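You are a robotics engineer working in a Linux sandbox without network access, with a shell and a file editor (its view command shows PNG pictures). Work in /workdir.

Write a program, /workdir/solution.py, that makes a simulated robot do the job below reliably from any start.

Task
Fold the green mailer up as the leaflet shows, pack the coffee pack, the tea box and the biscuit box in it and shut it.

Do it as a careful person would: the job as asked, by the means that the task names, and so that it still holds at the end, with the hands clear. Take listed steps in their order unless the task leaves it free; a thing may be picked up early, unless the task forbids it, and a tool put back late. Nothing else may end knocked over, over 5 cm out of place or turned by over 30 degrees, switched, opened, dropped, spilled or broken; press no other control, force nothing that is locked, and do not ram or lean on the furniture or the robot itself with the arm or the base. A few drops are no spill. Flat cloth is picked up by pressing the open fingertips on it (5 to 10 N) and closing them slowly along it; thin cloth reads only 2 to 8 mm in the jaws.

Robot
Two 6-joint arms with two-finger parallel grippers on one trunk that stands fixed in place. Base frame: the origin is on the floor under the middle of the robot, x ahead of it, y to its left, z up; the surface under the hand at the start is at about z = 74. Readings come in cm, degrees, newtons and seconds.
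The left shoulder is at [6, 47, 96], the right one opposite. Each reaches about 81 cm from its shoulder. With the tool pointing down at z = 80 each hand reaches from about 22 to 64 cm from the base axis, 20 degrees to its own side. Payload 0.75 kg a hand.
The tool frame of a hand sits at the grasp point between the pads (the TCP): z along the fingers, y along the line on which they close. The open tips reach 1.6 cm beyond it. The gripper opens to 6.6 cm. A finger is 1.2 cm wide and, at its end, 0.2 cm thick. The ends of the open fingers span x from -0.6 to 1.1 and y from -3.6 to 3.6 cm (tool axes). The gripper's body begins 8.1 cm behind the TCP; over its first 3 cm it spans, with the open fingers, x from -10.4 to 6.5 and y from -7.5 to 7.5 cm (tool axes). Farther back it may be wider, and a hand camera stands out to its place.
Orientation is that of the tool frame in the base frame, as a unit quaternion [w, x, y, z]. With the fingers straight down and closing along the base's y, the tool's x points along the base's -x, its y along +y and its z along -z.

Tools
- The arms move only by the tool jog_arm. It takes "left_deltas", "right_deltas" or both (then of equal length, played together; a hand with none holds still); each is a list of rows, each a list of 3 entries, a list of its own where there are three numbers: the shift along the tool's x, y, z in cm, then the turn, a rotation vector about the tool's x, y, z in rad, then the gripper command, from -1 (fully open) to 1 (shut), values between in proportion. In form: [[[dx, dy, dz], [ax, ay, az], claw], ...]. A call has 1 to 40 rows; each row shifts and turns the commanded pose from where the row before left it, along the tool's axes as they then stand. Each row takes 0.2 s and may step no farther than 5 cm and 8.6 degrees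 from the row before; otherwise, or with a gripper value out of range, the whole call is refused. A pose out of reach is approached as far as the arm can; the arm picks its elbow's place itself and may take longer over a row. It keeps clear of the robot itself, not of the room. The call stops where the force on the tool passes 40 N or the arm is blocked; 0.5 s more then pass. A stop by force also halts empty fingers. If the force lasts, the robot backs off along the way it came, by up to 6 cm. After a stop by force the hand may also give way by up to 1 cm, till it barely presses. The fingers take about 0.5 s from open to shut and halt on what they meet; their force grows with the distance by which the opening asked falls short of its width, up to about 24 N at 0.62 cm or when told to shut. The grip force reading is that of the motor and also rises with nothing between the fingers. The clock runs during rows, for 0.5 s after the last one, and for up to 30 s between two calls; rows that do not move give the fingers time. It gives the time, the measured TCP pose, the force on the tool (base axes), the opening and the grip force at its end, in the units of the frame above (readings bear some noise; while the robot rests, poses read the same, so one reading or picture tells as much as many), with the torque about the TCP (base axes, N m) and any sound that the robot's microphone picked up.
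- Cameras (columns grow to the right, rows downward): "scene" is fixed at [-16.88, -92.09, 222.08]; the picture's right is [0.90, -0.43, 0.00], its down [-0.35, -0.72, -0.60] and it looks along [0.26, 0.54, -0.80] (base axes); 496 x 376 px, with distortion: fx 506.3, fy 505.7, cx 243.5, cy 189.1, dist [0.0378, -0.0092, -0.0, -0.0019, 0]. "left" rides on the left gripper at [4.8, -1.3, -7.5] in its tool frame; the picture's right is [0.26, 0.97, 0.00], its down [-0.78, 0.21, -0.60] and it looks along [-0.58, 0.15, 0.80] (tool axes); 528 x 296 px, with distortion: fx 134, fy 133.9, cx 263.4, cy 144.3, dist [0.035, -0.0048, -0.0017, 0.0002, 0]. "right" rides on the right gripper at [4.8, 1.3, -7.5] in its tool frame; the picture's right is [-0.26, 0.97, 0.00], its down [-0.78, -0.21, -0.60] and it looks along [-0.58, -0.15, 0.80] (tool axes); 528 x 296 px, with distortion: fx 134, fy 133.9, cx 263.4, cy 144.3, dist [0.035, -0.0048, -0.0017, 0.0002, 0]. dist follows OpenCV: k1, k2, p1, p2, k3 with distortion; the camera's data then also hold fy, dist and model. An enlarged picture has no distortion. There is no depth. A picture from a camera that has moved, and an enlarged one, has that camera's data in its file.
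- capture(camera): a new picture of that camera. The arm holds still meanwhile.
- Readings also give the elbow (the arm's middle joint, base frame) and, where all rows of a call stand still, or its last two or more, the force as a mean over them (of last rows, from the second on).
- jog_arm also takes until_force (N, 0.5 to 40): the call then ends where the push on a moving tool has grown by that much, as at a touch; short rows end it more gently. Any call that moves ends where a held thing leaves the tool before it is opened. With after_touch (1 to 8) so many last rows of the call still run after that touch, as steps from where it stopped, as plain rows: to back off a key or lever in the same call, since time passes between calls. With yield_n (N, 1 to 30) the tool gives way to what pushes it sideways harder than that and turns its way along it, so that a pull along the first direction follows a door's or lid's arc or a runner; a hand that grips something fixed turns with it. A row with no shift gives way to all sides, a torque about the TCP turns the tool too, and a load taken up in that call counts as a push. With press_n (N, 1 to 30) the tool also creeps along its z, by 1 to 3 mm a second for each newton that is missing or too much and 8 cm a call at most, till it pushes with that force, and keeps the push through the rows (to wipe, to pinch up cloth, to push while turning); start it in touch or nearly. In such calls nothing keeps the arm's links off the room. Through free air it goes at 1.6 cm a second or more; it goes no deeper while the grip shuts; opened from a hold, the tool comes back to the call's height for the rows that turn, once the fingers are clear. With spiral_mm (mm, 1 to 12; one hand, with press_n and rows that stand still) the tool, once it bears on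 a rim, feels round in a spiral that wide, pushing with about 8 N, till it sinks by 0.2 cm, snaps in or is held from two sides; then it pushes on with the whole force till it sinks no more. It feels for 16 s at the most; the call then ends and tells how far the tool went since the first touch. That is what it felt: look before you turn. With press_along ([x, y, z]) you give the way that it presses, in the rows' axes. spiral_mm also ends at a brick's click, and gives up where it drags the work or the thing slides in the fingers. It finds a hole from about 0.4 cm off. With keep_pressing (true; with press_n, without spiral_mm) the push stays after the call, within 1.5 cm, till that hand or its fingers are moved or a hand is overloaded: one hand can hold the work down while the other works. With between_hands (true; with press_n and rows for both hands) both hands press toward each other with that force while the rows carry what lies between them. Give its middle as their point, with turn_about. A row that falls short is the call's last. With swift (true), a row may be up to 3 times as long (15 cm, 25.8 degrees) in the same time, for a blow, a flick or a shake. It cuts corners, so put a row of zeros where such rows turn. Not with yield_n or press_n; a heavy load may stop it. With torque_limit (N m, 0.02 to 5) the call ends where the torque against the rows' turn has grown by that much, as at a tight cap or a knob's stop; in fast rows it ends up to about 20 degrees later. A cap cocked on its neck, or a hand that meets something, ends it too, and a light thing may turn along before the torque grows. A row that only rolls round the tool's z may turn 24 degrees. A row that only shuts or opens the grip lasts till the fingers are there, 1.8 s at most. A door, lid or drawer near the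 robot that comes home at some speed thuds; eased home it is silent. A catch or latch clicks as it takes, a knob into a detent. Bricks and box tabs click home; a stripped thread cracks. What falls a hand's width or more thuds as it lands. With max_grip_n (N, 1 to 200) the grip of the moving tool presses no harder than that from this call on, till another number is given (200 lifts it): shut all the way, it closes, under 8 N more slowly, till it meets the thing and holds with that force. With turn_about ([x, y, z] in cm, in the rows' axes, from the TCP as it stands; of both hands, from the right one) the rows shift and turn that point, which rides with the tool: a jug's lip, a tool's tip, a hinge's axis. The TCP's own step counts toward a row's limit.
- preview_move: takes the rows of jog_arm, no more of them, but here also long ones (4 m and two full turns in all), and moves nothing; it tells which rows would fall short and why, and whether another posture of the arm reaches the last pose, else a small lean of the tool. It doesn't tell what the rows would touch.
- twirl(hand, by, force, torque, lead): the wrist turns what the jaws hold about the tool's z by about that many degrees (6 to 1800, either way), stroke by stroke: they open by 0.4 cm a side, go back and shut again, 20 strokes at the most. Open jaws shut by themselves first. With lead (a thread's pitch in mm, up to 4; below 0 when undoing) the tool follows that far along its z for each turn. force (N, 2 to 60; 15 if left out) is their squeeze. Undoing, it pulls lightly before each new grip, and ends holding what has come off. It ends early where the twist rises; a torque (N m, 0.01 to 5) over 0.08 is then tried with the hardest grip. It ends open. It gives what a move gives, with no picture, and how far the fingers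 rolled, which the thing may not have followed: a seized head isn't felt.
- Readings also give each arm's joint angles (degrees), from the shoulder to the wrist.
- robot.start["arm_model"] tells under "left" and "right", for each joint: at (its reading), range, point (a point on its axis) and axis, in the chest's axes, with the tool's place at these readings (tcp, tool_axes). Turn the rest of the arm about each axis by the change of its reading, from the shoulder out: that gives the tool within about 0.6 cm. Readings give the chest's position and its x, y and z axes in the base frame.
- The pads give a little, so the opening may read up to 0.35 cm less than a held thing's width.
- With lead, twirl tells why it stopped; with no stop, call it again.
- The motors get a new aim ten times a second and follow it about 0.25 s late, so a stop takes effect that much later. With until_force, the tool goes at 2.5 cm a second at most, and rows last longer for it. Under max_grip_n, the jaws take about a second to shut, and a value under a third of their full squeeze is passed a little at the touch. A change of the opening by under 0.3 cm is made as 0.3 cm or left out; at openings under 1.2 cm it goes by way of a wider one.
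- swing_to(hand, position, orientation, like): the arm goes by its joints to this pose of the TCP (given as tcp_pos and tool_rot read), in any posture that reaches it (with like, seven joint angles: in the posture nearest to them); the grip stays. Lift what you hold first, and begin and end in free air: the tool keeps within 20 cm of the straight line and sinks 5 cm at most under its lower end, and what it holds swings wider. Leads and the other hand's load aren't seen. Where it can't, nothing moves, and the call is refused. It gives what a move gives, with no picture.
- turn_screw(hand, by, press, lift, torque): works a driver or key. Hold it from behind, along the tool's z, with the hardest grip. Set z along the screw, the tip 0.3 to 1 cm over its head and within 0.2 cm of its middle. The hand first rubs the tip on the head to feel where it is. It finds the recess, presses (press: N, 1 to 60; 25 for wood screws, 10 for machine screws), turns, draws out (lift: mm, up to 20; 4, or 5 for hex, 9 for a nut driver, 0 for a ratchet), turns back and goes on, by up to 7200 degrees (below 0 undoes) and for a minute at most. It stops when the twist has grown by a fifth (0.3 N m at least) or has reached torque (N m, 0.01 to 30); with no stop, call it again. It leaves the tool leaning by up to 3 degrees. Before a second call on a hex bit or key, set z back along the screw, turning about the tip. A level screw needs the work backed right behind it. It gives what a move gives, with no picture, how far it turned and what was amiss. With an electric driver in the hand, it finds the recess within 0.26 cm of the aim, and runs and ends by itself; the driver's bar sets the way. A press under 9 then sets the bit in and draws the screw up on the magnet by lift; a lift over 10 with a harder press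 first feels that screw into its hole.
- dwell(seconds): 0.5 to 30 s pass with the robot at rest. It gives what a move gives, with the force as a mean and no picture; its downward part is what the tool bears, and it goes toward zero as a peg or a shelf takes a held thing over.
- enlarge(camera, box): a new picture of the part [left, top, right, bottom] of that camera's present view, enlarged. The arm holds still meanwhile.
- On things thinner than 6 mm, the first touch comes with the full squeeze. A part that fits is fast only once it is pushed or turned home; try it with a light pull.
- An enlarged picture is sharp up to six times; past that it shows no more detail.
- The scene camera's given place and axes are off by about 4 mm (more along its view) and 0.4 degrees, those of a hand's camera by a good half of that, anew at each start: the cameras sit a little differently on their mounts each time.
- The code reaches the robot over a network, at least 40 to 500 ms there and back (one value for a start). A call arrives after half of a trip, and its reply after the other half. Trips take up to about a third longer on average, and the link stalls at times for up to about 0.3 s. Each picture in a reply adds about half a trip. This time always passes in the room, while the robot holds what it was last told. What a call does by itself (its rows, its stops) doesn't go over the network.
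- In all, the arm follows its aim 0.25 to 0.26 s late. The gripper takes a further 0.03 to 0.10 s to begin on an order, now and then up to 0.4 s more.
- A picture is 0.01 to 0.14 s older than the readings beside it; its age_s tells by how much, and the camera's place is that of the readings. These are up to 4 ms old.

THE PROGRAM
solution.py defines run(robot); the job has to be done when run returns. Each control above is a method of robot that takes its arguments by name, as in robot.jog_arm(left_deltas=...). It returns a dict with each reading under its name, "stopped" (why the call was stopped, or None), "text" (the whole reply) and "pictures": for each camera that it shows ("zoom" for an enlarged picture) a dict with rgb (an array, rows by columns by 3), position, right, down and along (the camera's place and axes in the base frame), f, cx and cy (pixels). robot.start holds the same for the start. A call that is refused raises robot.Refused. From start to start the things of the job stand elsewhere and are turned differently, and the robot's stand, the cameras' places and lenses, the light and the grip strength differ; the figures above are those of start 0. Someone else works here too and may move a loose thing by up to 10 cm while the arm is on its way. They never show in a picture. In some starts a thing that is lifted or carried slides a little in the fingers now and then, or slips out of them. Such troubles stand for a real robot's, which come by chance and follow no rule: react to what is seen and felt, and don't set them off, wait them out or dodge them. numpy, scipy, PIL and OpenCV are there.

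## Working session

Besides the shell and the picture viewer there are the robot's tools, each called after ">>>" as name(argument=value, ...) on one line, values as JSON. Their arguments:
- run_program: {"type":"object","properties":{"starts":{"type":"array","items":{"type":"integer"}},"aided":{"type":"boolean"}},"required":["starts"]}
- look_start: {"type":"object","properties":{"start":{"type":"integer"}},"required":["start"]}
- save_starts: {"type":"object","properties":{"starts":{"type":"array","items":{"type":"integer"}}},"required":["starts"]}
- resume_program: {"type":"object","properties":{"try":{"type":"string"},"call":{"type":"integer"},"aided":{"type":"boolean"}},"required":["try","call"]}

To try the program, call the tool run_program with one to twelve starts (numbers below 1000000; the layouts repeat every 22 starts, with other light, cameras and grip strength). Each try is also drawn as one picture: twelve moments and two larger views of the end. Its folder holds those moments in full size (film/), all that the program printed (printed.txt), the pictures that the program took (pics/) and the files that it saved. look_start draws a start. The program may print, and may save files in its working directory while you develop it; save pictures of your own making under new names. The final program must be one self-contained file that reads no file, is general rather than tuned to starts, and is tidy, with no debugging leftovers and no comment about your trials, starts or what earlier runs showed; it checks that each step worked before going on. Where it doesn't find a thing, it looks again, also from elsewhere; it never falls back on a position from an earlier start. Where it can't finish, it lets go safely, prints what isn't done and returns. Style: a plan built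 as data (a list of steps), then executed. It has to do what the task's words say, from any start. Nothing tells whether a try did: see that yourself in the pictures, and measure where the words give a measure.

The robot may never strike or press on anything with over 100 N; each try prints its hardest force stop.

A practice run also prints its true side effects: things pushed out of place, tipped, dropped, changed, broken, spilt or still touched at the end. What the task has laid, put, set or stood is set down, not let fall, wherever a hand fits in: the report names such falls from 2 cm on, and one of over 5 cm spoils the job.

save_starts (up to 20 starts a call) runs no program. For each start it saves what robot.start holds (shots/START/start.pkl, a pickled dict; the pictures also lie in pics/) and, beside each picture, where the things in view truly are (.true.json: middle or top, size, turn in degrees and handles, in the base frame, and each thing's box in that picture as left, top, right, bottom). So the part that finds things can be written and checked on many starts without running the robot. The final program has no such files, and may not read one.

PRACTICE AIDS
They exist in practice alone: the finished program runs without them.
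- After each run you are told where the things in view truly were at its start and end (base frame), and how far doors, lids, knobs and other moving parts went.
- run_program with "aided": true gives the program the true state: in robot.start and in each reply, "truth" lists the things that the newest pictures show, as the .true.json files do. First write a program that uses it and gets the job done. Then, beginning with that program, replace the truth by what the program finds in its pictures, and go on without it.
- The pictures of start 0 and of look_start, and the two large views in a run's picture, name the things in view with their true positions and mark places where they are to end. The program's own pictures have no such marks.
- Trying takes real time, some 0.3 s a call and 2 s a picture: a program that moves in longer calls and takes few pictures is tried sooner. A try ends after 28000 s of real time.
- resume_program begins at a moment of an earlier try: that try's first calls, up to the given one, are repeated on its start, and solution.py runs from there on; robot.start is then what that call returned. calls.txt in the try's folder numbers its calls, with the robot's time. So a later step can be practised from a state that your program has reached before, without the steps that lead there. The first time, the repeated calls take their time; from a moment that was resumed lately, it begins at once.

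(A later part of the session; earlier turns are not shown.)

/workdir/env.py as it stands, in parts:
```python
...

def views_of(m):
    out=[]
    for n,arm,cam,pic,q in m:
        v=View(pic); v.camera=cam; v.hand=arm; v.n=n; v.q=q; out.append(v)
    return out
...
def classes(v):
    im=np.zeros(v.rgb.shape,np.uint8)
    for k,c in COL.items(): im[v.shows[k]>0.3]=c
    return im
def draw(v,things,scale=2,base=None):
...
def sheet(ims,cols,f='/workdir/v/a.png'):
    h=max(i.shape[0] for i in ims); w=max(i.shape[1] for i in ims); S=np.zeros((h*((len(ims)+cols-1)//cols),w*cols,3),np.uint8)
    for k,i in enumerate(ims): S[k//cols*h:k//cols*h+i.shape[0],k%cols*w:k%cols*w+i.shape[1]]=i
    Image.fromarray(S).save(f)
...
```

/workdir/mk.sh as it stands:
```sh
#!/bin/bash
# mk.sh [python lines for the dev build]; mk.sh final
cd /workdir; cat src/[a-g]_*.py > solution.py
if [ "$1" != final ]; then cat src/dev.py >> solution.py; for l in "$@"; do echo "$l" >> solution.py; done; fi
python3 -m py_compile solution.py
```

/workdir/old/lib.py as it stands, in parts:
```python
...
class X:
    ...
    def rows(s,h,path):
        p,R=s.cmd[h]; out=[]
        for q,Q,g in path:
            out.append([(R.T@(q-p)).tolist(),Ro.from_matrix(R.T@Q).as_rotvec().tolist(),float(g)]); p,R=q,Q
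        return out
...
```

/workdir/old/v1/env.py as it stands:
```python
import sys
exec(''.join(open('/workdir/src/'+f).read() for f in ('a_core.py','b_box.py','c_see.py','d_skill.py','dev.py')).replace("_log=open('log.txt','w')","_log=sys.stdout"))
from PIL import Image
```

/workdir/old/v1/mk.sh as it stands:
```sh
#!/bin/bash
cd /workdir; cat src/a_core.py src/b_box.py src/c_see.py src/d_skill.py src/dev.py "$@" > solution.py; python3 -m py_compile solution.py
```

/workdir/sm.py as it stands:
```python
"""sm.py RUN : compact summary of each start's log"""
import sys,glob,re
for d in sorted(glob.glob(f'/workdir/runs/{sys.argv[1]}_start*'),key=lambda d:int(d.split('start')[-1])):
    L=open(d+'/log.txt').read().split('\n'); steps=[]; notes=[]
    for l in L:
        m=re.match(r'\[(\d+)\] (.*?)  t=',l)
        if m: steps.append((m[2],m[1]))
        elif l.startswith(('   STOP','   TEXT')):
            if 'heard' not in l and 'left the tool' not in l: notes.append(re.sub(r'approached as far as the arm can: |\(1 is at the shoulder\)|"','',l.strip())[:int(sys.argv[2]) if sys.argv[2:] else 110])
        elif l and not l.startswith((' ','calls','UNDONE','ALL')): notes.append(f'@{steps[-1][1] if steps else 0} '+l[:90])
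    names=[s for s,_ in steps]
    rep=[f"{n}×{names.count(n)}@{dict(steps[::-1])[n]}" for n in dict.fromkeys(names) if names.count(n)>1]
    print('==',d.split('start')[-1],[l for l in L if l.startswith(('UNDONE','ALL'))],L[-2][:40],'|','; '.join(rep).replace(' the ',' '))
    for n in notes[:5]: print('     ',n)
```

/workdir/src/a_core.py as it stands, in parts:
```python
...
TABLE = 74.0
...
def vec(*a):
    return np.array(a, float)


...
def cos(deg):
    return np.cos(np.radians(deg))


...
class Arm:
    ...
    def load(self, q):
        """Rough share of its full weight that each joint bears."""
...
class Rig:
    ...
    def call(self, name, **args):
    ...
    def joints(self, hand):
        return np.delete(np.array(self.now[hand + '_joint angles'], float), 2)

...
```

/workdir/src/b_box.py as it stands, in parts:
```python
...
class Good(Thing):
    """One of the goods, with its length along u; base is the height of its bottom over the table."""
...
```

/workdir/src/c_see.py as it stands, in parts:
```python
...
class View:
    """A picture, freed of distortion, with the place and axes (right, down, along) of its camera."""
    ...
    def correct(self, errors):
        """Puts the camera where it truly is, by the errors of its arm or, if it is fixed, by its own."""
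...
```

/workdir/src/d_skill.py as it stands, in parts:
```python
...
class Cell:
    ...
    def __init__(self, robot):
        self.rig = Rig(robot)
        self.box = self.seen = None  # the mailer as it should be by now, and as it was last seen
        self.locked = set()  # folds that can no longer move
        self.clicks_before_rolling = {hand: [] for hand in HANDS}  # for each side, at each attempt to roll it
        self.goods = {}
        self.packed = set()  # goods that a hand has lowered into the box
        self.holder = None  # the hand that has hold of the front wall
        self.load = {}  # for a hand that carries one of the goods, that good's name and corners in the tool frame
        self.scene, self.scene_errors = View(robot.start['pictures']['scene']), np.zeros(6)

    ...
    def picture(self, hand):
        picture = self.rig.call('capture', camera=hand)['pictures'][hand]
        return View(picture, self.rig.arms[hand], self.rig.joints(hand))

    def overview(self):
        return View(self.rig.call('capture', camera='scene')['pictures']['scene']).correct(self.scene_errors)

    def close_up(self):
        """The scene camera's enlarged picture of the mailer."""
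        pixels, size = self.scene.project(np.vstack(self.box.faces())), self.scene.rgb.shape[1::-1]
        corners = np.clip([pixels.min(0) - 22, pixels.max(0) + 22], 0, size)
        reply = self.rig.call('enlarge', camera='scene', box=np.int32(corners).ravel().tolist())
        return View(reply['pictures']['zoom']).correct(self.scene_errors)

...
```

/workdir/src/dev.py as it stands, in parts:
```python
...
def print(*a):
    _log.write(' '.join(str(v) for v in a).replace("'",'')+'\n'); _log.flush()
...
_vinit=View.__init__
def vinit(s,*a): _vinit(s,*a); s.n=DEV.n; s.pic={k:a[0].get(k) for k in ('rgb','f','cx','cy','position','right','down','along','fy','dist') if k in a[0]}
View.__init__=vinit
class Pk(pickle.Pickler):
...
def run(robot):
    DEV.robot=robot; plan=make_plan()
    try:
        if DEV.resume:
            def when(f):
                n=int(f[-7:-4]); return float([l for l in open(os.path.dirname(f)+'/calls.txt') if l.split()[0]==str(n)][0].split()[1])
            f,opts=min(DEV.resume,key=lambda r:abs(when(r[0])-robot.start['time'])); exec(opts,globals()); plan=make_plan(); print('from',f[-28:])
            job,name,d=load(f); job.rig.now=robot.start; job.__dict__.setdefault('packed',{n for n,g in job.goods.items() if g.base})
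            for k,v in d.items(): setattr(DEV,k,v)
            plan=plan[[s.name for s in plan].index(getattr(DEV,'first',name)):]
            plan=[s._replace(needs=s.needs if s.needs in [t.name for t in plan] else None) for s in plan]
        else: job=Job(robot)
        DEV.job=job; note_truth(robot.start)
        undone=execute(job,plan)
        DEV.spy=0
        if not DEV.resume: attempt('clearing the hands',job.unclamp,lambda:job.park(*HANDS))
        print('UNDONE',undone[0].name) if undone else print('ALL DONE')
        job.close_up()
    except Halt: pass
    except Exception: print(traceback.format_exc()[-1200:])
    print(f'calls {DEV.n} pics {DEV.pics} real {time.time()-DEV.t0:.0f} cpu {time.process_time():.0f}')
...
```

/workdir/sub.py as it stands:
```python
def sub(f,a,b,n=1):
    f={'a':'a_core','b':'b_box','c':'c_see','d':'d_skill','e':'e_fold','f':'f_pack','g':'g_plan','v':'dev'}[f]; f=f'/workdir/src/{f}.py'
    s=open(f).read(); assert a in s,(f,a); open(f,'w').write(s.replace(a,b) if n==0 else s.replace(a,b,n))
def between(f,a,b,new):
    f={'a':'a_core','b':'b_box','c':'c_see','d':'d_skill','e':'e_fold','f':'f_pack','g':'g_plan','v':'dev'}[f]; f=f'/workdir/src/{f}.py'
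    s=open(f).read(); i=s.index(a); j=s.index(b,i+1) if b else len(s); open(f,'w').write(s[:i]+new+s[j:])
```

```bash
cd /workdir; cat src/c_see.py
```

```text
# ---------------------------------------------------------------- pictures

def hues(rgb):
    """Redness, blueness and brightness of a picture, as logarithms that are zero for the table."""
    r, g, b = np.moveaxis(rgb[::4, ::4], -1, 0)
    beige = rgb[::4, ::4][(b > 0.6 * r) & (b < r) & (r > 0.93 * g) & (r < 1.25 * g) & (g > 60)]
    table = np.median(beige / beige[:, 1:2], 0) * np.percentile(beige[:, 1], 70) if len(beige) else vec(170, 160, 145)
    red, green, blue = np.moveaxis(np.log((cv2.GaussianBlur(rgb, (0, 0), 0.7) + 10) / (table + 10)), -1, 0)
    return red - green, blue - green, green


def is_green(rgb):
    return rgb[..., 1] - np.maximum(rgb[..., 0], rgb[..., 2]) > 0.11 * (rgb[..., 1] + 12)


def blobs(mask):
    """The mask without its specks, each of its patches filled up to its hull."""
    mask = cv2.morphologyEx(np.uint8(mask), cv2.MORPH_OPEN, np.ones((3, 3)))
    mask = cv2.morphologyEx(mask, cv2.MORPH_CLOSE, np.ones((5, 5)))
    for outline in cv2.findContours(mask, cv2.RETR_EXTERNAL, cv2.CHAIN_APPROX_SIMPLE)[0]:
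        cv2.fillConvexPoly(mask, cv2.convexHull(outline), 1)
    return mask > 0


def sort_colours(rgb):
    """For each pixel, whether it shows the mailer, one of its cut edges, one of the goods, or something pale."""
    red, blue, light = hues(rgb)
    green = is_green(rgb) & (red < -0.13) & (light > -2.2)
    yellow = blobs((blue < -0.35) & (blue < -2.2 * red) & (red > -0.08)) & ~green
    scarlet = blobs((red > 0.38) & (blue > -0.3 * red)) & ~green & ~yellow
    fringed = cv2.dilate(np.uint8(yellow | scarlet), np.ones((3, 3))) > 0
    brown = blobs((red > 0.075 - 0.015 * light) & (red + 0.7 * blue > 0.07) & ~fringed) & ~green & ~fringed
    pale = (light > -0.85) & ~(green | yellow | scarlet)
    bare = pale & (np.abs(red) < 0.1) & (np.abs(blue + 0.04) < 0.17) & ~brown
    tint = np.where(light > -1.7, np.clip(red, -0.35, 0), -0.35).astype(np.float32)
    cut = np.clip(cv2.morphologyEx(tint, cv2.MORPH_TOPHAT, np.ones((7, 7))) / 0.15 - 0.3, 0, 1)
    cut *= cv2.blur(np.float32(green), (9, 9)) > 0.3
    masks = {'mailer': green, 'tea box': yellow, 'biscuit box': scarlet, 'coffee pack': brown,
             'pale': pale, 'bare': bare, 'cut': cut}
    return {name: np.float32(mask) for name, mask in masks.items()}


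class View:
    """A picture, freed of distortion, with the place and axes (right, down, along) of its camera."""

    def __init__(self, picture, arm=None, q=None):
        self.focus = vec(picture['f'], picture.get('fy', picture['f']))
        self.centre = vec(picture['cx'], picture['cy'])
        self.rgb = np.asarray(picture['rgb'], np.float32)
        if picture.get('dist') is not None:
            lens = np.vstack([np.column_stack([np.diag(self.focus), self.centre]), Z])
            self.rgb = cv2.undistort(self.rgb, lens, np.array(picture['dist'], float))
        self.shows = sort_colours(self.rgb)
        self.given = (np.array(picture['position'], float),
                      np.column_stack([picture[k] for k in ('right', 'down', 'along')]).astype(float))
        self.arm, self.q, self.camera = arm, q, self.given
        if arm:
            p, R = arm.read_pose(q)
            self.mount = R.T @ (self.given[0] - p), R.T @ self.given[1]
            self.correct(arm.errors)

    def correct(self, errors):
        """Puts the camera where it truly is, by the errors of its arm or, if it is fixed, by its own."""
        if self.arm:
            p, R = self.arm.true_pose(self.q, errors)
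            self.camera = p + R @ (self.mount[0] + errors[14:17]), R @ turn_by(errors[11:14]) @ self.mount[1]
        else:
            self.camera = self.given[0] + errors[:3], turn_by(errors[3:]) @ self.given[1]
        return self

    def project(self, points):
        d = (points - self.camera[0]) @ self.camera[1]
        return d[..., :2] / np.maximum(d[..., 2:], 1e-3) * self.focus + self.centre

    def colours(self, pixels):
        """Colours at pixel positions; black outside the picture."""
        at = [pixels[..., 1], pixels[..., 0]]
        return np.stack([map_coordinates(self.rgb[..., c], at, order=1) for c in range(3)], -1)

    def rays(self):
        rows, columns = np.indices(self.rgb.shape[:2])
        rays = np.dstack([(np.dstack([columns, rows]) - self.centre) / self.focus, np.ones(rows.shape)])
        return rays @ self.camera[1].T / np.linalg.norm(rays, axis=2, keepdims=True)

    def evidence(self, thing):
        """For each pixel, how far it speaks for a thing (up to 1) or against it (-1).

        Seen from above, glare can make the goods as pale as the table; in the box all that is pale is glare.
        Patches that reach beyond the table do not count."""
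        shows = self.shows
        if thing.name == 'mailer':
            return shows['mailer'] - shows['bare']
        origin, rays = self.camera[0], self.rays()
        ground = origin + rays * (TABLE - origin[2]) / np.minimum(rays[..., 2:], -1e-3)
        patches = cv2.connectedComponents(np.uint8(shows[thing.name]))[1]
        outside = np.isin(patches, patches[(np.abs(ground[..., :2] - (40, 0)) > (45, 64)).any(2)])
        others = ['mailer', 'tea box', 'biscuit box'] + ['coffee pack'] * (thing.name != 'biscuit box')
        steep = rays[..., 2] < -cos(28)
        against = np.max([shows['bare'] * np.where(steep, 0.2, 1), *(shows[name] for name in others)], 0)
        if thing.base:
            against = np.where(shows['pale'], -0.5, against)
        return np.where(patches > 0, ~outside, -against).astype(np.float32)

    def cover(self, thing):
        """Mask of the pixels that a thing would cover."""
        mask = np.zeros(self.rgb.shape[:2], np.uint8)
        for face in thing.faces():
            d = (face - self.camera[0]) @ self.camera[1]
            ahead = d[:, 2] > 1
            if not ahead.all():
                cut = ahead != np.roll(ahead, -1)
                a, b = d[cut], np.roll(d, -1, 0)[cut]
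                d = np.vstack([d[ahead], a + (b - a) * (1 - a[:, 2:]) / (b - a)[:, 2:]])
            if len(d):
                pixels = np.int32(16 * (d[:, :2] / d[:, 2:] * self.focus + self.centre))
                cv2.fillConvexPoly(mask, cv2.convexHull(pixels), 1, shift=4)
        return mask

    def pixel_size(self, thing):
        return np.linalg.norm(thing.origin - self.camera[0]) / self.focus[0]


def agreement(views, thing):
    """A function that tells by how many square cm the pictures bear out a guess at this thing."""
    pictures = [(view, view.evidence(thing), view.pixel_size(thing) ** 2) for view in views]

    def score(guess):
        masks = [view.cover(guess) for view, _, _ in pictures]
        return sum(cv2.mean(evidence, mask)[0] * cv2.countNonZero(mask) * area
                   for (_, evidence, area), mask in zip(pictures, masks))
    return score


def likeness(views, thing):
    """From 0 to 1, how well the outline of a thing fits the pictures; 0 if they hardly show it."""
    right = wrong = 0.0
    for view in views:
        evidence, mask, size = view.evidence(thing), view.cover(thing), view.pixel_size(thing)
        gap = cv2.distanceTransform(1 - mask, cv2.DIST_L2, 3) * size
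        right += (evidence[mask > 0] > 0).sum() * size ** 2
        wrong += ((evidence[(gap > 0) & (gap < 2.5)] == 1).sum() - evidence[mask > 0].clip(max=0).sum()) * size ** 2
    return right / (right + wrong) if right > 12 else 0.0


def climb(score, x, moves, scales):
    """Goes uphill by ever smaller moves."""
    best = score(x)
    for scale in scales:
        start = None
        while start is not x:
            start = x
            for move in (sign * scale * np.asarray(m) for m in moves for sign in (1, -1)):
                while (there := score(x + move)) > best + 1e-3:
                    x, best = x + move, there
    return x, best


def search(views, thing, xs, ys, yaws):
    """The thing at that one of all the given places which the pictures bear out best."""
    rng = np.random.default_rng(0)
    faces = thing.at((0, 0, 0)).faces()
    sizes = np.array([np.sort(np.ptp(face, axis=0))[1:].prod() for face in faces])
    points = np.vstack([rng.dirichlet(np.full(len(face), 0.3), count) @ face
                        for face, count in zip(faces, np.int32(min(260 / sizes.sum(), 1) * sizes) + 1)])
    shifts = np.array(list(product(xs, ys, [0])), float)
    scores = np.zeros((len(yaws), len(shifts)))
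    for view in views:
        evidence = np.pad(view.evidence(thing), 1)
        for i, yaw in enumerate(yaws):
            pixels = view.project(points @ turn(Z, yaw).T + shifts[:, None])
            column, row = np.int32(np.clip(pixels + 1.5, 0, np.array(evidence.shape[::-1]) - 1)).T
            scores[i] += evidence[row, column].sum(0)
    guesses = [thing.at((*shifts[j, :2], yaw)) for j, yaw in zip(scores.argmax(1), yaws)]
    return max(guesses, key=agreement(views, guesses[scores.max(1).argmax()]))


def fit_good(views, good):
    """Fits the place of one of the goods to pictures."""
    score = agreement(views, good)
    return good.at(climb(lambda x: score(good.at(x)), good.place, np.diag([1, 1, 10.0]), (1, 0.4, 0.15, 0.06))[0])


# ---------------------------------------------------------------- the mailer's edges

EDGE_SPACING = 0.5


def panel_edges():
    """Points along the panels' outlines: panel number, place, outward direction, and whether no crease is there."""
    samples = []
    for i, (name, panel) in enumerate(PANELS.items()):
        middle = panel.outline.mean(0)
        joined = [HULLS[other] for other in PANELS if other == panel.parent or PANELS[other].parent == name]
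        for a, b in zip(panel.outline, np.roll(panel.outline, -1, 0)):
            out = unit([b[1] - a[1], a[0] - b[0]])
            out *= np.sign(out @ (a - middle))
            count = max(1, int(np.linalg.norm(b - a) / EDGE_SPACING))
            for at in a + (b - a) * (np.arange(count)[:, None] + 0.5) / count:
                samples.append((i, (*at, 0), (*out, 0), min((hull @ (*at, 1)).max() for hull in joined) > 0.1))
    return map(np.array, zip(*samples))


EDGE_PANEL, EDGE_AT, EDGE_OUT, EDGE_CUT = panel_edges()
Match = namedtuple('Match', 'panel at pixel normal')


def placed(mailer, panel, at):
    """Points of the flat blank, carried along by their panels."""
    turns, shifts = map(np.array, zip(*mailer.frames.values()))
    return np.einsum('nij,nj->ni', turns[panel], at) + shifts[panel]


def meets_card(mailer, origin, rays):
    """Whether each ray meets a panel."""
    meets = np.zeros(len(rays), bool)
    for name, (R, t) in mailer.frames.items():
        o, d, hull = (origin - t) @ R, rays @ R, HULLS[name]
        s = (CARD / 2 - o[2]) / np.where(np.abs(d[:, 2]) < 1e-9, 1e-9, d[:, 2])
        meets |= (s > 0) & (((o[:2] + s[:, None] * d[:, :2]) @ hull[:, :2].T + hull[:, 2]).max(1) < 0.1)
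    return meets


def silhouette(view, mailer):
    """The edge points that stand out against the room: panel, place, pixel and outward normal."""
    origin, axes = view.camera
    middle = EDGE_AT + Z * CARD / 2
    points = placed(mailer, EDGE_PANEL, middle)
    out, along, up = (placed(mailer, EDGE_PANEL, middle + d) - points for d in (EDGE_OUT, np.cross(EDGE_OUT, Z), Z))
    rays = points - origin
    far = np.linalg.norm(rays, axis=1, keepdims=True)
    beside = np.cross(along, rays)
    beside *= np.sign((beside * out).sum(1, keepdims=True)) / np.linalg.norm(beside, axis=1, keepdims=True)
    free = rays @ axes[:, 2] > 0.4 * far[:, 0]
    for gap in (0.25, 0.25 + 2.5 * far / view.focus[0]):
        free &= ~meets_card(mailer, origin, rays + beside * gap)
    face = np.sign((beside * up).sum(1, keepdims=True)) * CARD / 2
    points, at = (points + face * up)[free], (middle + face * Z)[free]
    pixel = view.project(points)
    run = view.project(points + 0.05 * along[free]) - pixel
    normal = run[:, ::-1] * (1, -1) / (np.linalg.norm(run, axis=1, keepdims=True) + 1e-9)
    normal *= np.sign(((view.project(points + 0.05 * beside[free]) - pixel) * normal).sum(1, keepdims=True))
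    return Match(EDGE_PANEL[free], at, pixel, normal)


def match_edges(view, mailer, reach):
    """Finds where the green ends within so many pixels of the mailer's silhouette."""
    guess = silhouette(view, mailer)
    steps = np.arange(-reach - 3, reach + 3.01, 0.5)
    colours = view.colours(guess.pixel[:, None] + steps[None, :, None] * guess.normal[:, None])
    found, offsets = [], []
    for i, (g, c) in enumerate(zip(is_green(colours), colours)):
        ends = [k for k in np.flatnonzero(g[:-1] & ~g[1:]) if 6 <= k < len(g) - 7
                and g[k - 5:k].all() and not g[k + 2:k + 7].any() and c[k + 6].sum() > 1.25 * c[k - 5].sum()]
        if ends:
            k = min(ends, key=lambda k: abs(steps[k]))
            rise = c[k + 6] - c[k - 5]
            share = np.clip((c[k - 5:k + 7] - c[k - 5]) @ rise / (rise @ rise), 0, 1)
            found.append(i)
            offsets.append(steps[k + 6] - 0.5 * (share.sum() - 0.5))
    panel, at, pixel, normal = (a[np.array(found, int)] for a in guess)
    return Match(panel, at, pixel + normal * np.reshape(offsets, (-1, 1)), normal)


def misfits(views, matches, mailer, scale):
    """How many pixels each matched edge point is off, with the weight of the large errors cut down."""
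    errors = np.concatenate([((view.project(placed(mailer, m.panel, m.at)) - m.pixel) * m.normal).sum(1)
                             for view, m in zip(views, matches)])
    return np.sign(errors) * scale * np.sqrt(np.log1p((0.5 * errors / scale) ** 2))


def settle(views, start, spread, apply, reaches):
    """Fits numbers, known to lie near start, to the mailer's edges; apply makes a mailer of them."""
    def residuals(x):
        return np.r_[misfits(views, matches, apply(x), max(reach / 6, 0.3)), (x - start) / spread]

    x = start
    for reach in reaches:
        mailer = apply(x)
        matches = [match_edges(view, mailer, reach) for view in views]
        x = least_squares(residuals, x, method='lm', max_nfev=8 * len(x), xtol=1e-4, ftol=1e-4).x
    return x


def calibrate(arms, views, blank):
    """Fits both arms' errors and the blank's place to the hands' pictures of the flat blank."""
    def apply(x):
        arms['left'].errors, arms['right'].errors = np.split(x[3:], 2)
        for view in views:
            view.correct(view.arm.errors)
        return blank.at(x[:3])

    start, spread = np.r_[blank.place, np.zeros(34)], np.r_[3, 3, 5, Arm.SPREAD, Arm.SPREAD]
    return apply(settle(views, start, spread, apply, (24, 18, 12, 6, 3, 2)))


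def calibrate_scene(view, blank):
    """The errors of the fixed camera's place and turn, from its picture of the blank."""
    def apply(x):
        view.correct(x)
        return blank

    return settle([view], np.zeros(6), vec(0.6, 0.6, 0.6, 0.5, 0.5, 0.5), apply, (16, 8, 4, 2))


def cut_edge_support(views, mailer):
    """A function that tells how many cm of a guess's cut edges run along the tan lines in the pictures."""
    lines = [cv2.GaussianBlur(cv2.dilate(view.shows['cut'], np.ones((3, 3))), (0, 0), 0.25 / view.pixel_size(mailer))
             for view in views]

    def score(guess):
        points = placed(guess, EDGE_PANEL[EDGE_CUT], EDGE_AT[EDGE_CUT] + Z * CARD / 2)
        return EDGE_SPACING * sum(map_coordinates(line, view.project(points).T[::-1], order=1).sum()
                                  for view, line in zip(views, lines))
    return score


def fit_mailer(views, expected, before, locked):
    """Fits the mailer's place, and those of its folds that are creased but not locked, to pictures.

    What they don't show stays as expected; what was to change may be anywhere on its way."""
    names = [name for name in FOLDS if name not in locked and (expected.folds[name] or before.folds[name])]
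    start, old = (np.r_[box.place, [box.folds[name] for name in names]] for box in (expected, before))
    slack = np.r_[1, 1, 4, np.full(len(names), 6.0)] + np.abs(start - old) / 3
    basis = dict(zip(['x', 'y', 'yaw'] + names, np.diag([1, 1, 3] + [8.0] * len(names))))
    moves = list(basis.values())
    pairs = [basis[a] - basis[b] for a, b in zip(names, names[1:]) if (PANELS[a].axis == PANELS[b].axis).all()]
    areas, lines = agreement(views, expected), cut_edge_support(views, expected)

    def apply(x):
        return Mailer(x[:3], {**expected.folds, **dict(zip(names, x[3:]))})

    def score(x):
        guess = apply(x)
        return areas(guess) + lines(guess) - 3 * np.log1p(((x - start) / slack) ** 2).sum()

    def sweep(x):
        for i in range(3, len(x)):
            angles = np.arange(min(start[i], old[i]) - 32, max(start[i], old[i]) + 33, 8)
            x = max([x] + [np.r_[x[:i], angle, x[i + 1:]] for angle in angles], key=score)
        return x

    firsts = np.linspace(start, old, 3 if np.abs(start - old).max() > 2 else 1)
    firsts = [*firsts, *(climb(score, x, moves[:3], [1])[0] for x in firsts)]
    x = max((climb(score, sweep(x), moves, [1]) for x in firsts), key=lambda found: found[1])[0]
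    x = climb(score, sweep(x), moves + pairs, (1, 0.4))[0]
    return apply(settle(views, x, np.r_[1, 1, 3, np.full(len(names), 3.0)], apply, (5, 3, 2)))
```

```bash
cd /workdir; cat > t2.py <<'E'
exec(open('/workdir/env.py').read())
ims=[]
for f in ('090_cof','092_cof','110_cof','114_cof'):
    d=load(f'runs/101_start138/good_{f}.pkl')
    for v in views_of(d['views'])[:2]:
        g=Good('coffee pack',d['truth']); ims+=[draw(v,[(g,(0,255,255))],1),classes(v)]
sheet(ims,4)
E
python3 t2.py; python3 sm.py 101 | cut -c1-260 | grep -v '^     @.*coffee pack aside'
```

```text
== 123 ['ALL DONE'] calls 648 pics 192 real 2025 cpu 233 | 
== 124 ['ALL DONE'] calls 640 pics 188 real 1966 cpu 225 | 
== 131 ['ALL DONE'] calls 675 pics 195 real 1973 cpu 229 | pack tea box×2@454
      TEXT 148 [left hand out of reach, row 9 (row 9: the arm would meet the robots body; short by 0.5 cm and 1.0 de
== 132 ['ALL DONE'] calls 684 pics 201 real 2110 cpu 241 | lift right wing×2@124
== 134 ['ALL DONE'] calls 635 pics 182 real 1994 cpu 223 | 
== 135 ['ALL DONE'] calls 638 pics 185 real 1927 cpu 229 | 
== 136 ['ALL DONE'] calls 768 pics 230 real 2192 cpu 245 | lay blank straight×2@105; lift right wing×2@137; pack coffee pack×2@455; pack tea box×2@511; leave room for a wing beside coffee pack×3@598
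      @455 pack the coffee pack: an arm was stopped: stopped in row 4 (left hand): the held thing lef
== 137 ['ALL DONE'] calls 671 pics 198 real 2083 cpu 234 | push blank outward×2@196
      STOP 202 stopped in row 6 (right hand): the force on the tool passed its limit at 40 N (t
      @196 push the blank outward: an arm was stopped: stopped in row 6 (right hand): the force on th
== 138 ['UNDONE set the coffee pack aside'] calls 487 pics 254 real 1206 cpu 197 | set coffee pack aside×10@87
      @87 set the coffee pack aside: the coffee pack is not in the jaws
      @105 set the coffee pack aside: the hand cannot get over the coffee pack
      STOP 179 stopped in row 6 (left hand): the force on the tool passed its limit at 49 N (th
      @155 set the coffee pack aside: an arm was stopped: stopped in row 6 (left hand): the force on 
      @192 set the coffee pack aside: the coffee pack is not in the jaws
== 139 ['ALL DONE'] calls 626 pics 184 real 2102 cpu 223 | leave room for a wing beside tea box×2@477
== 140 ['ALL DONE'] calls 646 pics 188 real 1940 cpu 226 | 
== 141 ['ALL DONE'] calls 644 pics 191 real 1980 cpu 226 | lay blank straight×2@87
```

View /workdir/v/a.png

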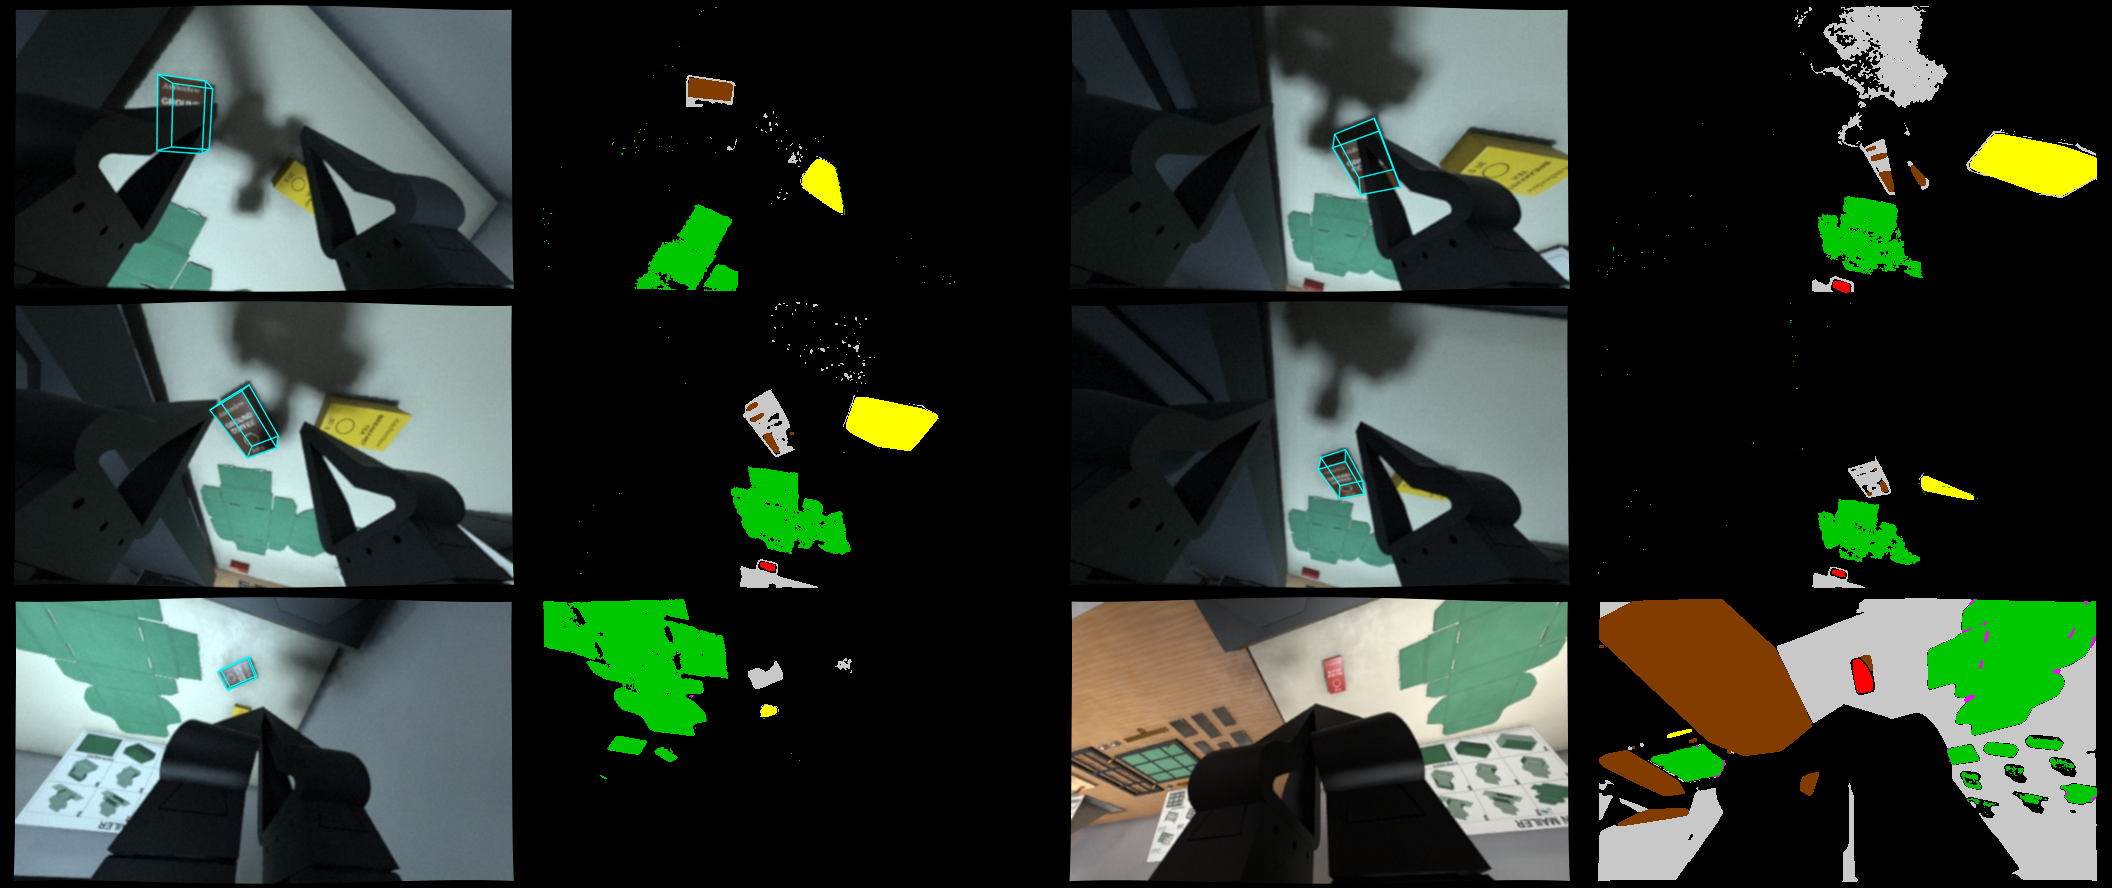

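```bash
cd /workdir; ls runs/101_start138/pics | head -8; cat runs/101_start138/pics/000_left.json | head -c 600; echo; cat > t3.py <<'E'
exec(open('/workdir/env.py').read())
def pic(f):
    j=json.load(open(f[:-4]+'.json')); j['rgb']=np.array(Image.open(f).convert('RGB')); return j
def tint(p):
    rgb=np.float32(p['rgb'])[::2,::2]; rows,cols=np.indices(rgb.shape[:2])*2
    rays=np.dstack([(cols-p['cx'])/p['f'],(rows-p['cy'])/p['f'],np.ones(rows.shape)])@np.array([p[k] for k in('right','down','along')])
    o=np.array(p['position']); g=o+rays*(TABLE-o[2])/np.minimum(rays[...,2:],-1e-3)
    c=rgb[(np.abs(g[...,:2]-(40,0))<(20,55)).all(2)&(rgb.max(2)<250)]
    if len(c)<50: return np.full(4,np.nan)
    c=c[c[:,0]>0.75*np.percentile(c[:,0],95)]
    return np.r_[np.median(c/c[:,1:2],0)[[0,2]],np.median(c[:,1]),len(c)]
if __name__=='__main__':
  seen={}
  for d in sorted(glob.glob('runs/*_start*')):
    if os.path.exists(d+'/pics/000_left.png') and len(glob.glob(d+'/pics/0[0-4]*_left.png'))>8 and os.path.exists(d+'/calls.txt') and 'swing_to' in open(d+'/calls.txt').read()[:60]: seen[int(d.split('start')[1])]=d
  A=[]
  for n,d in sorted(seen.items()):
    for cam in ('left','right','scene'):
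        fs=sorted(glob.glob(d+f'/pics/0[0-4]*_{cam}.png'))[:11]; T=np.array([tint(pic(f)) for f in fs])
        A.append((n,cam,*T[0],*np.nanmedian(T,0)[:2],*np.nanstd(T,0)[:2]))
  B=np.array([a[2:] for a in A]); print(len(A))
  for cam in ('left','right','scene'):
    m=[a[1]==cam for a in A]; print(cam,np.percentile(B[m],[0,5,50,95,100],axis=0).round(3), np.abs(B[m][:,:2]-B[m][:,4:6]).max(0))
  for a in A:
    if a[6]<0.97 or a[7]/a[6]>0.97 or a[7]/a[6]<0.7 or a[6]>1.17: print(a[:2],np.array(a[2:]))
E
python3 t3.py
```

```text
000_left.json
000_left.png
000_right.json
000_right.png
000_scene.json
000_scene.png
006_left.json
006_left.png
{"position": [31.0, 20.54, 111.02], "right": [-0.2546, 0.967, 0.0069], "down": [0.7812, 0.2014, 0.5909], "along": [0.57, 0.1558, -0.8067], "f": 134.0, "cx": 263.4, "cy": 144.3, "fy": 133.9, "dist": [0.035, -0.0048, -0.0017, 0.0002, 0], "model": "radial", "age_s": 0.048}
213
left [[   0.88    0.84  138.   2646.      0.88    0.84    0.      0.  ]
 [   1.      0.85  157.5  2758.      1.      0.84    0.      0.  ]
 [   1.05    0.89  186.   3970.      1.05    0.88    0.      0.  ]
 [   1.09    0.93  215.   5078.5     1.09    0.92    0.01    0.01]
 [   1.13    0.99  228.   5937.      1.12    0.99    0.11    0.03]] [0.01 0.02]
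right [[   0.99    0.82  124.   3571.      0.99    0.83    0.      0.  ]
 [   1.01    0.84  148.   3885.      1.      0.84    0.      0.  ]
 [   1.06    0.88  175.   5255.      1.06    0.88    0.      0.  ]
 [   1.11    0.91  202.5  6615.5     1.11    0.91    0.13    0.04]
 [   1.13    0.93  211.   7015.      1.13    0.93    0.17    0.05]] [0.01 0.01]
scene [[   0.99    0.83  140.   1658.      0.99    0.83    0.      0.  ]
 [   1.      0.85  153.5  2911.5     1.      0.85    0.      0.  ]
 [   1.05    0.89  181.   5569.      1.05    0.89    0.      0.  ]
 [   1.1     0.92  213.   8065.      1.1     0.92    0.      0.  ]
 [   1.12    0.93  223.   8898.      1.12    0.93    0.      0.  ]] [0. 0.]
(138, 'left') [   0.88    0.99  209.   4382.      0.88    0.99    0.      0.  ]
```

```bash
cd /workdir; python3 - <<'E'
from sub import *
sub('c','''def hues(rgb):''','''TABLE_TINT = vec(1.05, 1, 0.89)


def hues(rgb):''')
sub('c',"if len(beige) else vec(170, 160, 145)","if len(beige) else 160 * TABLE_TINT")
sub('c','''    """A picture, freed of distortion, with the place and axes (right, down, along) of its camera."""

    def __init__(self, picture, arm=None, q=None):''','''    """A picture, freed of distortion and colour cast, with the place and axes (right, down, along) of its camera."""

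    def __init__(self, picture, gains=1, arm=None, q=None):''')
sub('c',"self.rgb = np.asarray(picture['rgb'], np.float32)","self.rgb = np.float32(picture['rgb']) * np.float32(gains)")
sub('c','''    def evidence(self, thing):''','''    def looks_at_table(self, within):
        """For each pixel, whether its ray meets the table's plane so near to the table's middle, in x and in y."""
        origin, rays = self.camera[0], self.rays()
        ground = origin + rays * (TABLE - origin[2]) / np.minimum(rays[..., 2:], -1e-3)
        return (np.abs(ground[..., :2] - (40, 0)) <= within).all(2)

    def white_balance(self):
        """The gains that give the bright parts of the table their proper tint."""
        colours = self.rgb[self.looks_at_table((20, 55))] + 1
        colours = colours[colours[:, 0] > 0.75 * np.percentile(colours[:, 0], 95)]
        return TABLE_TINT / np.median(colours / colours[:, 1:2], 0)

    def evidence(self, thing):''')
sub('c','''        origin, rays = self.camera[0], self.rays()
        ground = origin + rays * (TABLE - origin[2]) / np.minimum(rays[..., 2:], -1e-3)
        patches = cv2.connectedComponents(np.uint8(shows[thing.name]))[1]
        outside = np.isin(patches, patches[(np.abs(ground[..., :2] - (40, 0)) > (45, 64)).any(2)])''','''        patches = cv2.connectedComponents(np.uint8(shows[thing.name]))[1]
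        outside = np.isin(patches, patches[~self.looks_at_table((45, 64))])''')
sub('c',"steep = rays[..., 2] < -cos(28)","steep = self.rays()[..., 2] < -cos(28)")
sub('d',"""        self.scene, self.scene_errors =""","""        self.gains = {camera: View(picture).white_balance() for camera, picture in robot.start['pictures'].items()}
        self.scene, self.scene_errors =""")
sub('d',"View(picture, self.rig.arms[hand], self.rig.joints(hand))","View(picture, self.gains[hand], self.rig.arms[hand], self.rig.joints(hand))")
sub('d',"""        return View(self.rig.call('capture', camera='scene')['pictures']['scene']).correct(self.scene_errors)""","""        picture = self.rig.call('capture', camera='scene')['pictures']['scene']
        return View(picture, self.gains['scene']).correct(self.scene_errors)""")
sub('d',"View(reply['pictures']['zoom']).correct","View(reply['pictures']['zoom'], self.gains['scene']).correct")
sub('v',"if k in a[0]}\n","if k in a[0]}; s.pic['gains']=a[1] if a[1:] else 1\n")
sub('v',"job.__dict__.setdefault('packed'","job.__dict__.setdefault('gains',dict(left=1,right=1,scene=1)); job.__dict__.setdefault('packed'")
E
sed -i "s/v=View(pic); v.camera/v=View(pic,pic.get('gains',GAINS.get(arm or 'scene',1))); v.camera/; s/^def views_of/GAINS={}\ndef views_of/" env.py; ./mk.sh; python3 -c "
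import pickle; s=pickle.load(open('shots/3/start.pkl','rb')); print(s['pictures'].keys())"; df -h /workdir | tail -1
```

```text
dict_keys(['scene', 'right', 'left'])
/dev/vda        252G   37G   45G  45% /
```

>>> save_starts(starts=[300,301,302,303,304,305,306,307,308,309,310,311,312,313,314,315,316,317,318,319])

```text
shots/300: start.pkl, pics/000_scene.true.json, pics/000_right.true.json, pics/000_left.true.json
shots/301: start.pkl, pics/000_scene.true.json, pics/000_right.true.json, pics/000_left.true.json
shots/302: start.pkl, pics/000_scene.true.json, pics/000_right.true.json, pics/000_left.true.json
shots/303: start.pkl, pics/000_scene.true.json, pics/000_right.true.json, pics/000_left.true.json
shots/304: start.pkl, pics/000_scene.true.json, pics/000_right.true.json, pics/000_left.true.json
shots/305: start.pkl, pics/000_scene.true.json, pics/000_right.true.json, pics/000_left.true.json
shots/306: start.pkl, pics/000_scene.true.json, pics/000_right.true.json, pics/000_left.true.json
shots/307: start.pkl, pics/000_scene.true.json, pics/000_right.true.json, pics/000_left.true.json
shots/308: start.pkl, pics/000_scene.true.json, pics/000_right.true.json, pics/000_left.true.json
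shots/309: start.pkl, pics/000_scene.true.json, pics/000_right.true.json, pics/000_left.true.json
shots/310: start.pkl, pics/000_scene.true.json, pics/000_right.true.json, pics/000_left.true.json
shots/311: start.pkl, pics/000_scene.true.json, pics/000_right.true.json, pics/000_left.true.json
shots/312: start.pkl, pics/000_scene.true.json, pics/000_right.true.json, pics/000_left.true.json
shots/313: start.pkl, pics/000_scene.true.json, pics/000_right.true.json, pics/000_left.true.json
shots/314: start.pkl, pics/000_scene.true.json, pics/000_right.true.json, pics/000_left.true.json
shots/315: start.pkl, pics/000_scene.true.json, pics/000_right.true.json, pics/000_left.true.json
shots/316: start.pkl, pics/000_scene.true.json, pics/000_right.true.json, pics/000_left.true.json
shots/317: start.pkl, pics/000_scene.true.json, pics/000_right.true.json, pics/000_left.true.json
shots/318: start.pkl, pics/000_scene.true.json, pics/000_right.true.json, pics/000_left.true.json
shots/319: start.pkl, pics/000_scene.true.json, pics/000_right.true.json, pics/000_left.true.json
```

>>> save_starts(starts=[320,321,322,323,324,325,326,327,328,329,330,331,332,333,334,335,336,337,338,339])

```text
shots/320: start.pkl, pics/000_scene.true.json, pics/000_right.true.json, pics/000_left.true.json
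shots/321: start.pkl, pics/000_scene.true.json, pics/000_right.true.json, pics/000_left.true.json
shots/322: start.pkl, pics/000_scene.true.json, pics/000_right.true.json, pics/000_left.true.json
shots/323: start.pkl, pics/000_scene.true.json, pics/000_right.true.json, pics/000_left.true.json
shots/324: start.pkl, pics/000_scene.true.json, pics/000_right.true.json, pics/000_left.true.json
shots/325: start.pkl, pics/000_scene.true.json, pics/000_right.true.json, pics/000_left.true.json
shots/326: start.pkl, pics/000_scene.true.json, pics/000_right.true.json, pics/000_left.true.json
shots/327: start.pkl, pics/000_scene.true.json, pics/000_right.true.json, pics/000_left.true.json
shots/328: start.pkl, pics/000_scene.true.json, pics/000_right.true.json, pics/000_left.true.json
shots/329: start.pkl, pics/000_scene.true.json, pics/000_right.true.json, pics/000_left.true.json
shots/330: start.pkl, pics/000_scene.true.json, pics/000_right.true.json, pics/000_left.true.json
shots/331: start.pkl, pics/000_scene.true.json, pics/000_right.true.json, pics/000_left.true.json
shots/332: start.pkl, pics/000_scene.true.json, pics/000_right.true.json, pics/000_left.true.json
shots/333: start.pkl, pics/000_scene.true.json, pics/000_right.true.json, pics/000_left.true.json
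shots/334: start.pkl, pics/000_scene.true.json, pics/000_right.true.json, pics/000_left.true.json
shots/335: start.pkl, pics/000_scene.true.json, pics/000_right.true.json, pics/000_left.true.json
shots/336: start.pkl, pics/000_scene.true.json, pics/000_right.true.json, pics/000_left.true.json
shots/337: start.pkl, pics/000_scene.true.json, pics/000_right.true.json, pics/000_left.true.json
shots/338: start.pkl, pics/000_scene.true.json, pics/000_right.true.json, pics/000_left.true.json
shots/339: start.pkl, pics/000_scene.true.json, pics/000_right.true.json, pics/000_left.true.json
```

>>> save_starts(starts=[340,341,342,343,344,345,346,347,348,349,350,351,352,353,354,355,356,357,358,359])

```text
shots/340: start.pkl, pics/000_scene.true.json, pics/000_right.true.json, pics/000_left.true.json
shots/341: start.pkl, pics/000_scene.true.json, pics/000_right.true.json, pics/000_left.true.json
shots/342: start.pkl, pics/000_scene.true.json, pics/000_right.true.json, pics/000_left.true.json
shots/343: start.pkl, pics/000_scene.true.json, pics/000_right.true.json, pics/000_left.true.json
shots/344: start.pkl, pics/000_scene.true.json, pics/000_right.true.json, pics/000_left.true.json
shots/345: start.pkl, pics/000_scene.true.json, pics/000_right.true.json, pics/000_left.true.json
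shots/346: start.pkl, pics/000_scene.true.json, pics/000_right.true.json, pics/000_left.true.json
shots/347: start.pkl, pics/000_scene.true.json, pics/000_right.true.json, pics/000_left.true.json
shots/348: start.pkl, pics/000_scene.true.json, pics/000_right.true.json, pics/000_left.true.json
shots/349: start.pkl, pics/000_scene.true.json, pics/000_right.true.json, pics/000_left.true.json
shots/350: start.pkl, pics/000_scene.true.json, pics/000_right.true.json, pics/000_left.true.json
shots/351: start.pkl, pics/000_scene.true.json, pics/000_right.true.json, pics/000_left.true.json
shots/352: start.pkl, pics/000_scene.true.json, pics/000_right.true.json, pics/000_left.true.json
shots/353: start.pkl, pics/000_scene.true.json, pics/000_right.true.json, pics/000_left.true.json
shots/354: start.pkl, pics/000_scene.true.json, pics/000_right.true.json, pics/000_left.true.json
shots/355: start.pkl, pics/000_scene.true.json, pics/000_right.true.json, pics/000_left.true.json
shots/356: start.pkl, pics/000_scene.true.json, pics/000_right.true.json, pics/000_left.true.json
shots/357: start.pkl, pics/000_scene.true.json, pics/000_right.true.json, pics/000_left.true.json
shots/358: start.pkl, pics/000_scene.true.json, pics/000_right.true.json, pics/000_left.true.json
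shots/359: start.pkl, pics/000_scene.true.json, pics/000_right.true.json, pics/000_left.true.json
```

>>> save_starts(starts=[360,361,362,363,364,365,366,367,368,369,370,371,372,373,374,375,376,377,378,379])

```text
shots/360: start.pkl, pics/000_scene.true.json, pics/000_right.true.json, pics/000_left.true.json
shots/361: start.pkl, pics/000_scene.true.json, pics/000_right.true.json, pics/000_left.true.json
shots/362: start.pkl, pics/000_scene.true.json, pics/000_right.true.json, pics/000_left.true.json
shots/363: start.pkl, pics/000_scene.true.json, pics/000_right.true.json, pics/000_left.true.json
shots/364: start.pkl, pics/000_scene.true.json, pics/000_right.true.json, pics/000_left.true.json
shots/365: start.pkl, pics/000_scene.true.json, pics/000_right.true.json, pics/000_left.true.json
shots/366: start.pkl, pics/000_scene.true.json, pics/000_right.true.json, pics/000_left.true.json
shots/367: start.pkl, pics/000_scene.true.json, pics/000_right.true.json, pics/000_left.true.json
shots/368: start.pkl, pics/000_scene.true.json, pics/000_right.true.json, pics/000_left.true.json
shots/369: start.pkl, pics/000_scene.true.json, pics/000_right.true.json, pics/000_left.true.json
shots/370: start.pkl, pics/000_scene.true.json, pics/000_right.true.json, pics/000_left.true.json
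shots/371: start.pkl, pics/000_scene.true.json, pics/000_right.true.json, pics/000_left.true.json
shots/372: start.pkl, pics/000_scene.true.json, pics/000_right.true.json, pics/000_left.true.json
shots/373: start.pkl, pics/000_scene.true.json, pics/000_right.true.json, pics/000_left.true.json
shots/374: start.pkl, pics/000_scene.true.json, pics/000_right.true.json, pics/000_left.true.json
shots/375: start.pkl, pics/000_scene.true.json, pics/000_right.true.json, pics/000_left.true.json
shots/376: start.pkl, pics/000_scene.true.json, pics/000_right.true.json, pics/000_left.true.json
shots/377: start.pkl, pics/000_scene.true.json, pics/000_right.true.json, pics/000_left.true.json
shots/378: start.pkl, pics/000_scene.true.json, pics/000_right.true.json, pics/000_left.true.json
shots/379: start.pkl, pics/000_scene.true.json, pics/000_right.true.json, pics/000_left.true.json
```

>>> save_starts(starts=[380,381,382,383,384,385,386,387,388,389,390,391,392,393,394,395,396,397,398,399])

```text
shots/380: start.pkl, pics/000_scene.true.json, pics/000_right.true.json, pics/000_left.true.json
shots/381: start.pkl, pics/000_scene.true.json, pics/000_right.true.json, pics/000_left.true.json
shots/382: start.pkl, pics/000_scene.true.json, pics/000_right.true.json, pics/000_left.true.json
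shots/383: start.pkl, pics/000_scene.true.json, pics/000_right.true.json, pics/000_left.true.json
shots/384: start.pkl, pics/000_scene.true.json, pics/000_right.true.json, pics/000_left.true.json
shots/385: start.pkl, pics/000_scene.true.json, pics/000_right.true.json, pics/000_left.true.json
shots/386: start.pkl, pics/000_scene.true.json, pics/000_right.true.json, pics/000_left.true.json
shots/387: start.pkl, pics/000_scene.true.json, pics/000_right.true.json, pics/000_left.true.json
shots/388: start.pkl, pics/000_scene.true.json, pics/000_right.true.json, pics/000_left.true.json
shots/389: start.pkl, pics/000_scene.true.json, pics/000_right.true.json, pics/000_left.true.json
shots/390: start.pkl, pics/000_scene.true.json, pics/000_right.true.json, pics/000_left.true.json
shots/391: start.pkl, pics/000_scene.true.json, pics/000_right.true.json, pics/000_left.true.json
shots/392: start.pkl, pics/000_scene.true.json, pics/000_right.true.json, pics/000_left.true.json
shots/393: start.pkl, pics/000_scene.true.json, pics/000_right.true.json, pics/000_left.true.json
shots/394: start.pkl, pics/000_scene.true.json, pics/000_right.true.json, pics/000_left.true.json
shots/395: start.pkl, pics/000_scene.true.json, pics/000_right.true.json, pics/000_left.true.json
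shots/396: start.pkl, pics/000_scene.true.json, pics/000_right.true.json, pics/000_left.true.json
shots/397: start.pkl, pics/000_scene.true.json, pics/000_right.true.json, pics/000_left.true.json
shots/398: start.pkl, pics/000_scene.true.json, pics/000_right.true.json, pics/000_left.true.json
shots/399: start.pkl, pics/000_scene.true.json, pics/000_right.true.json, pics/000_left.true.json
```

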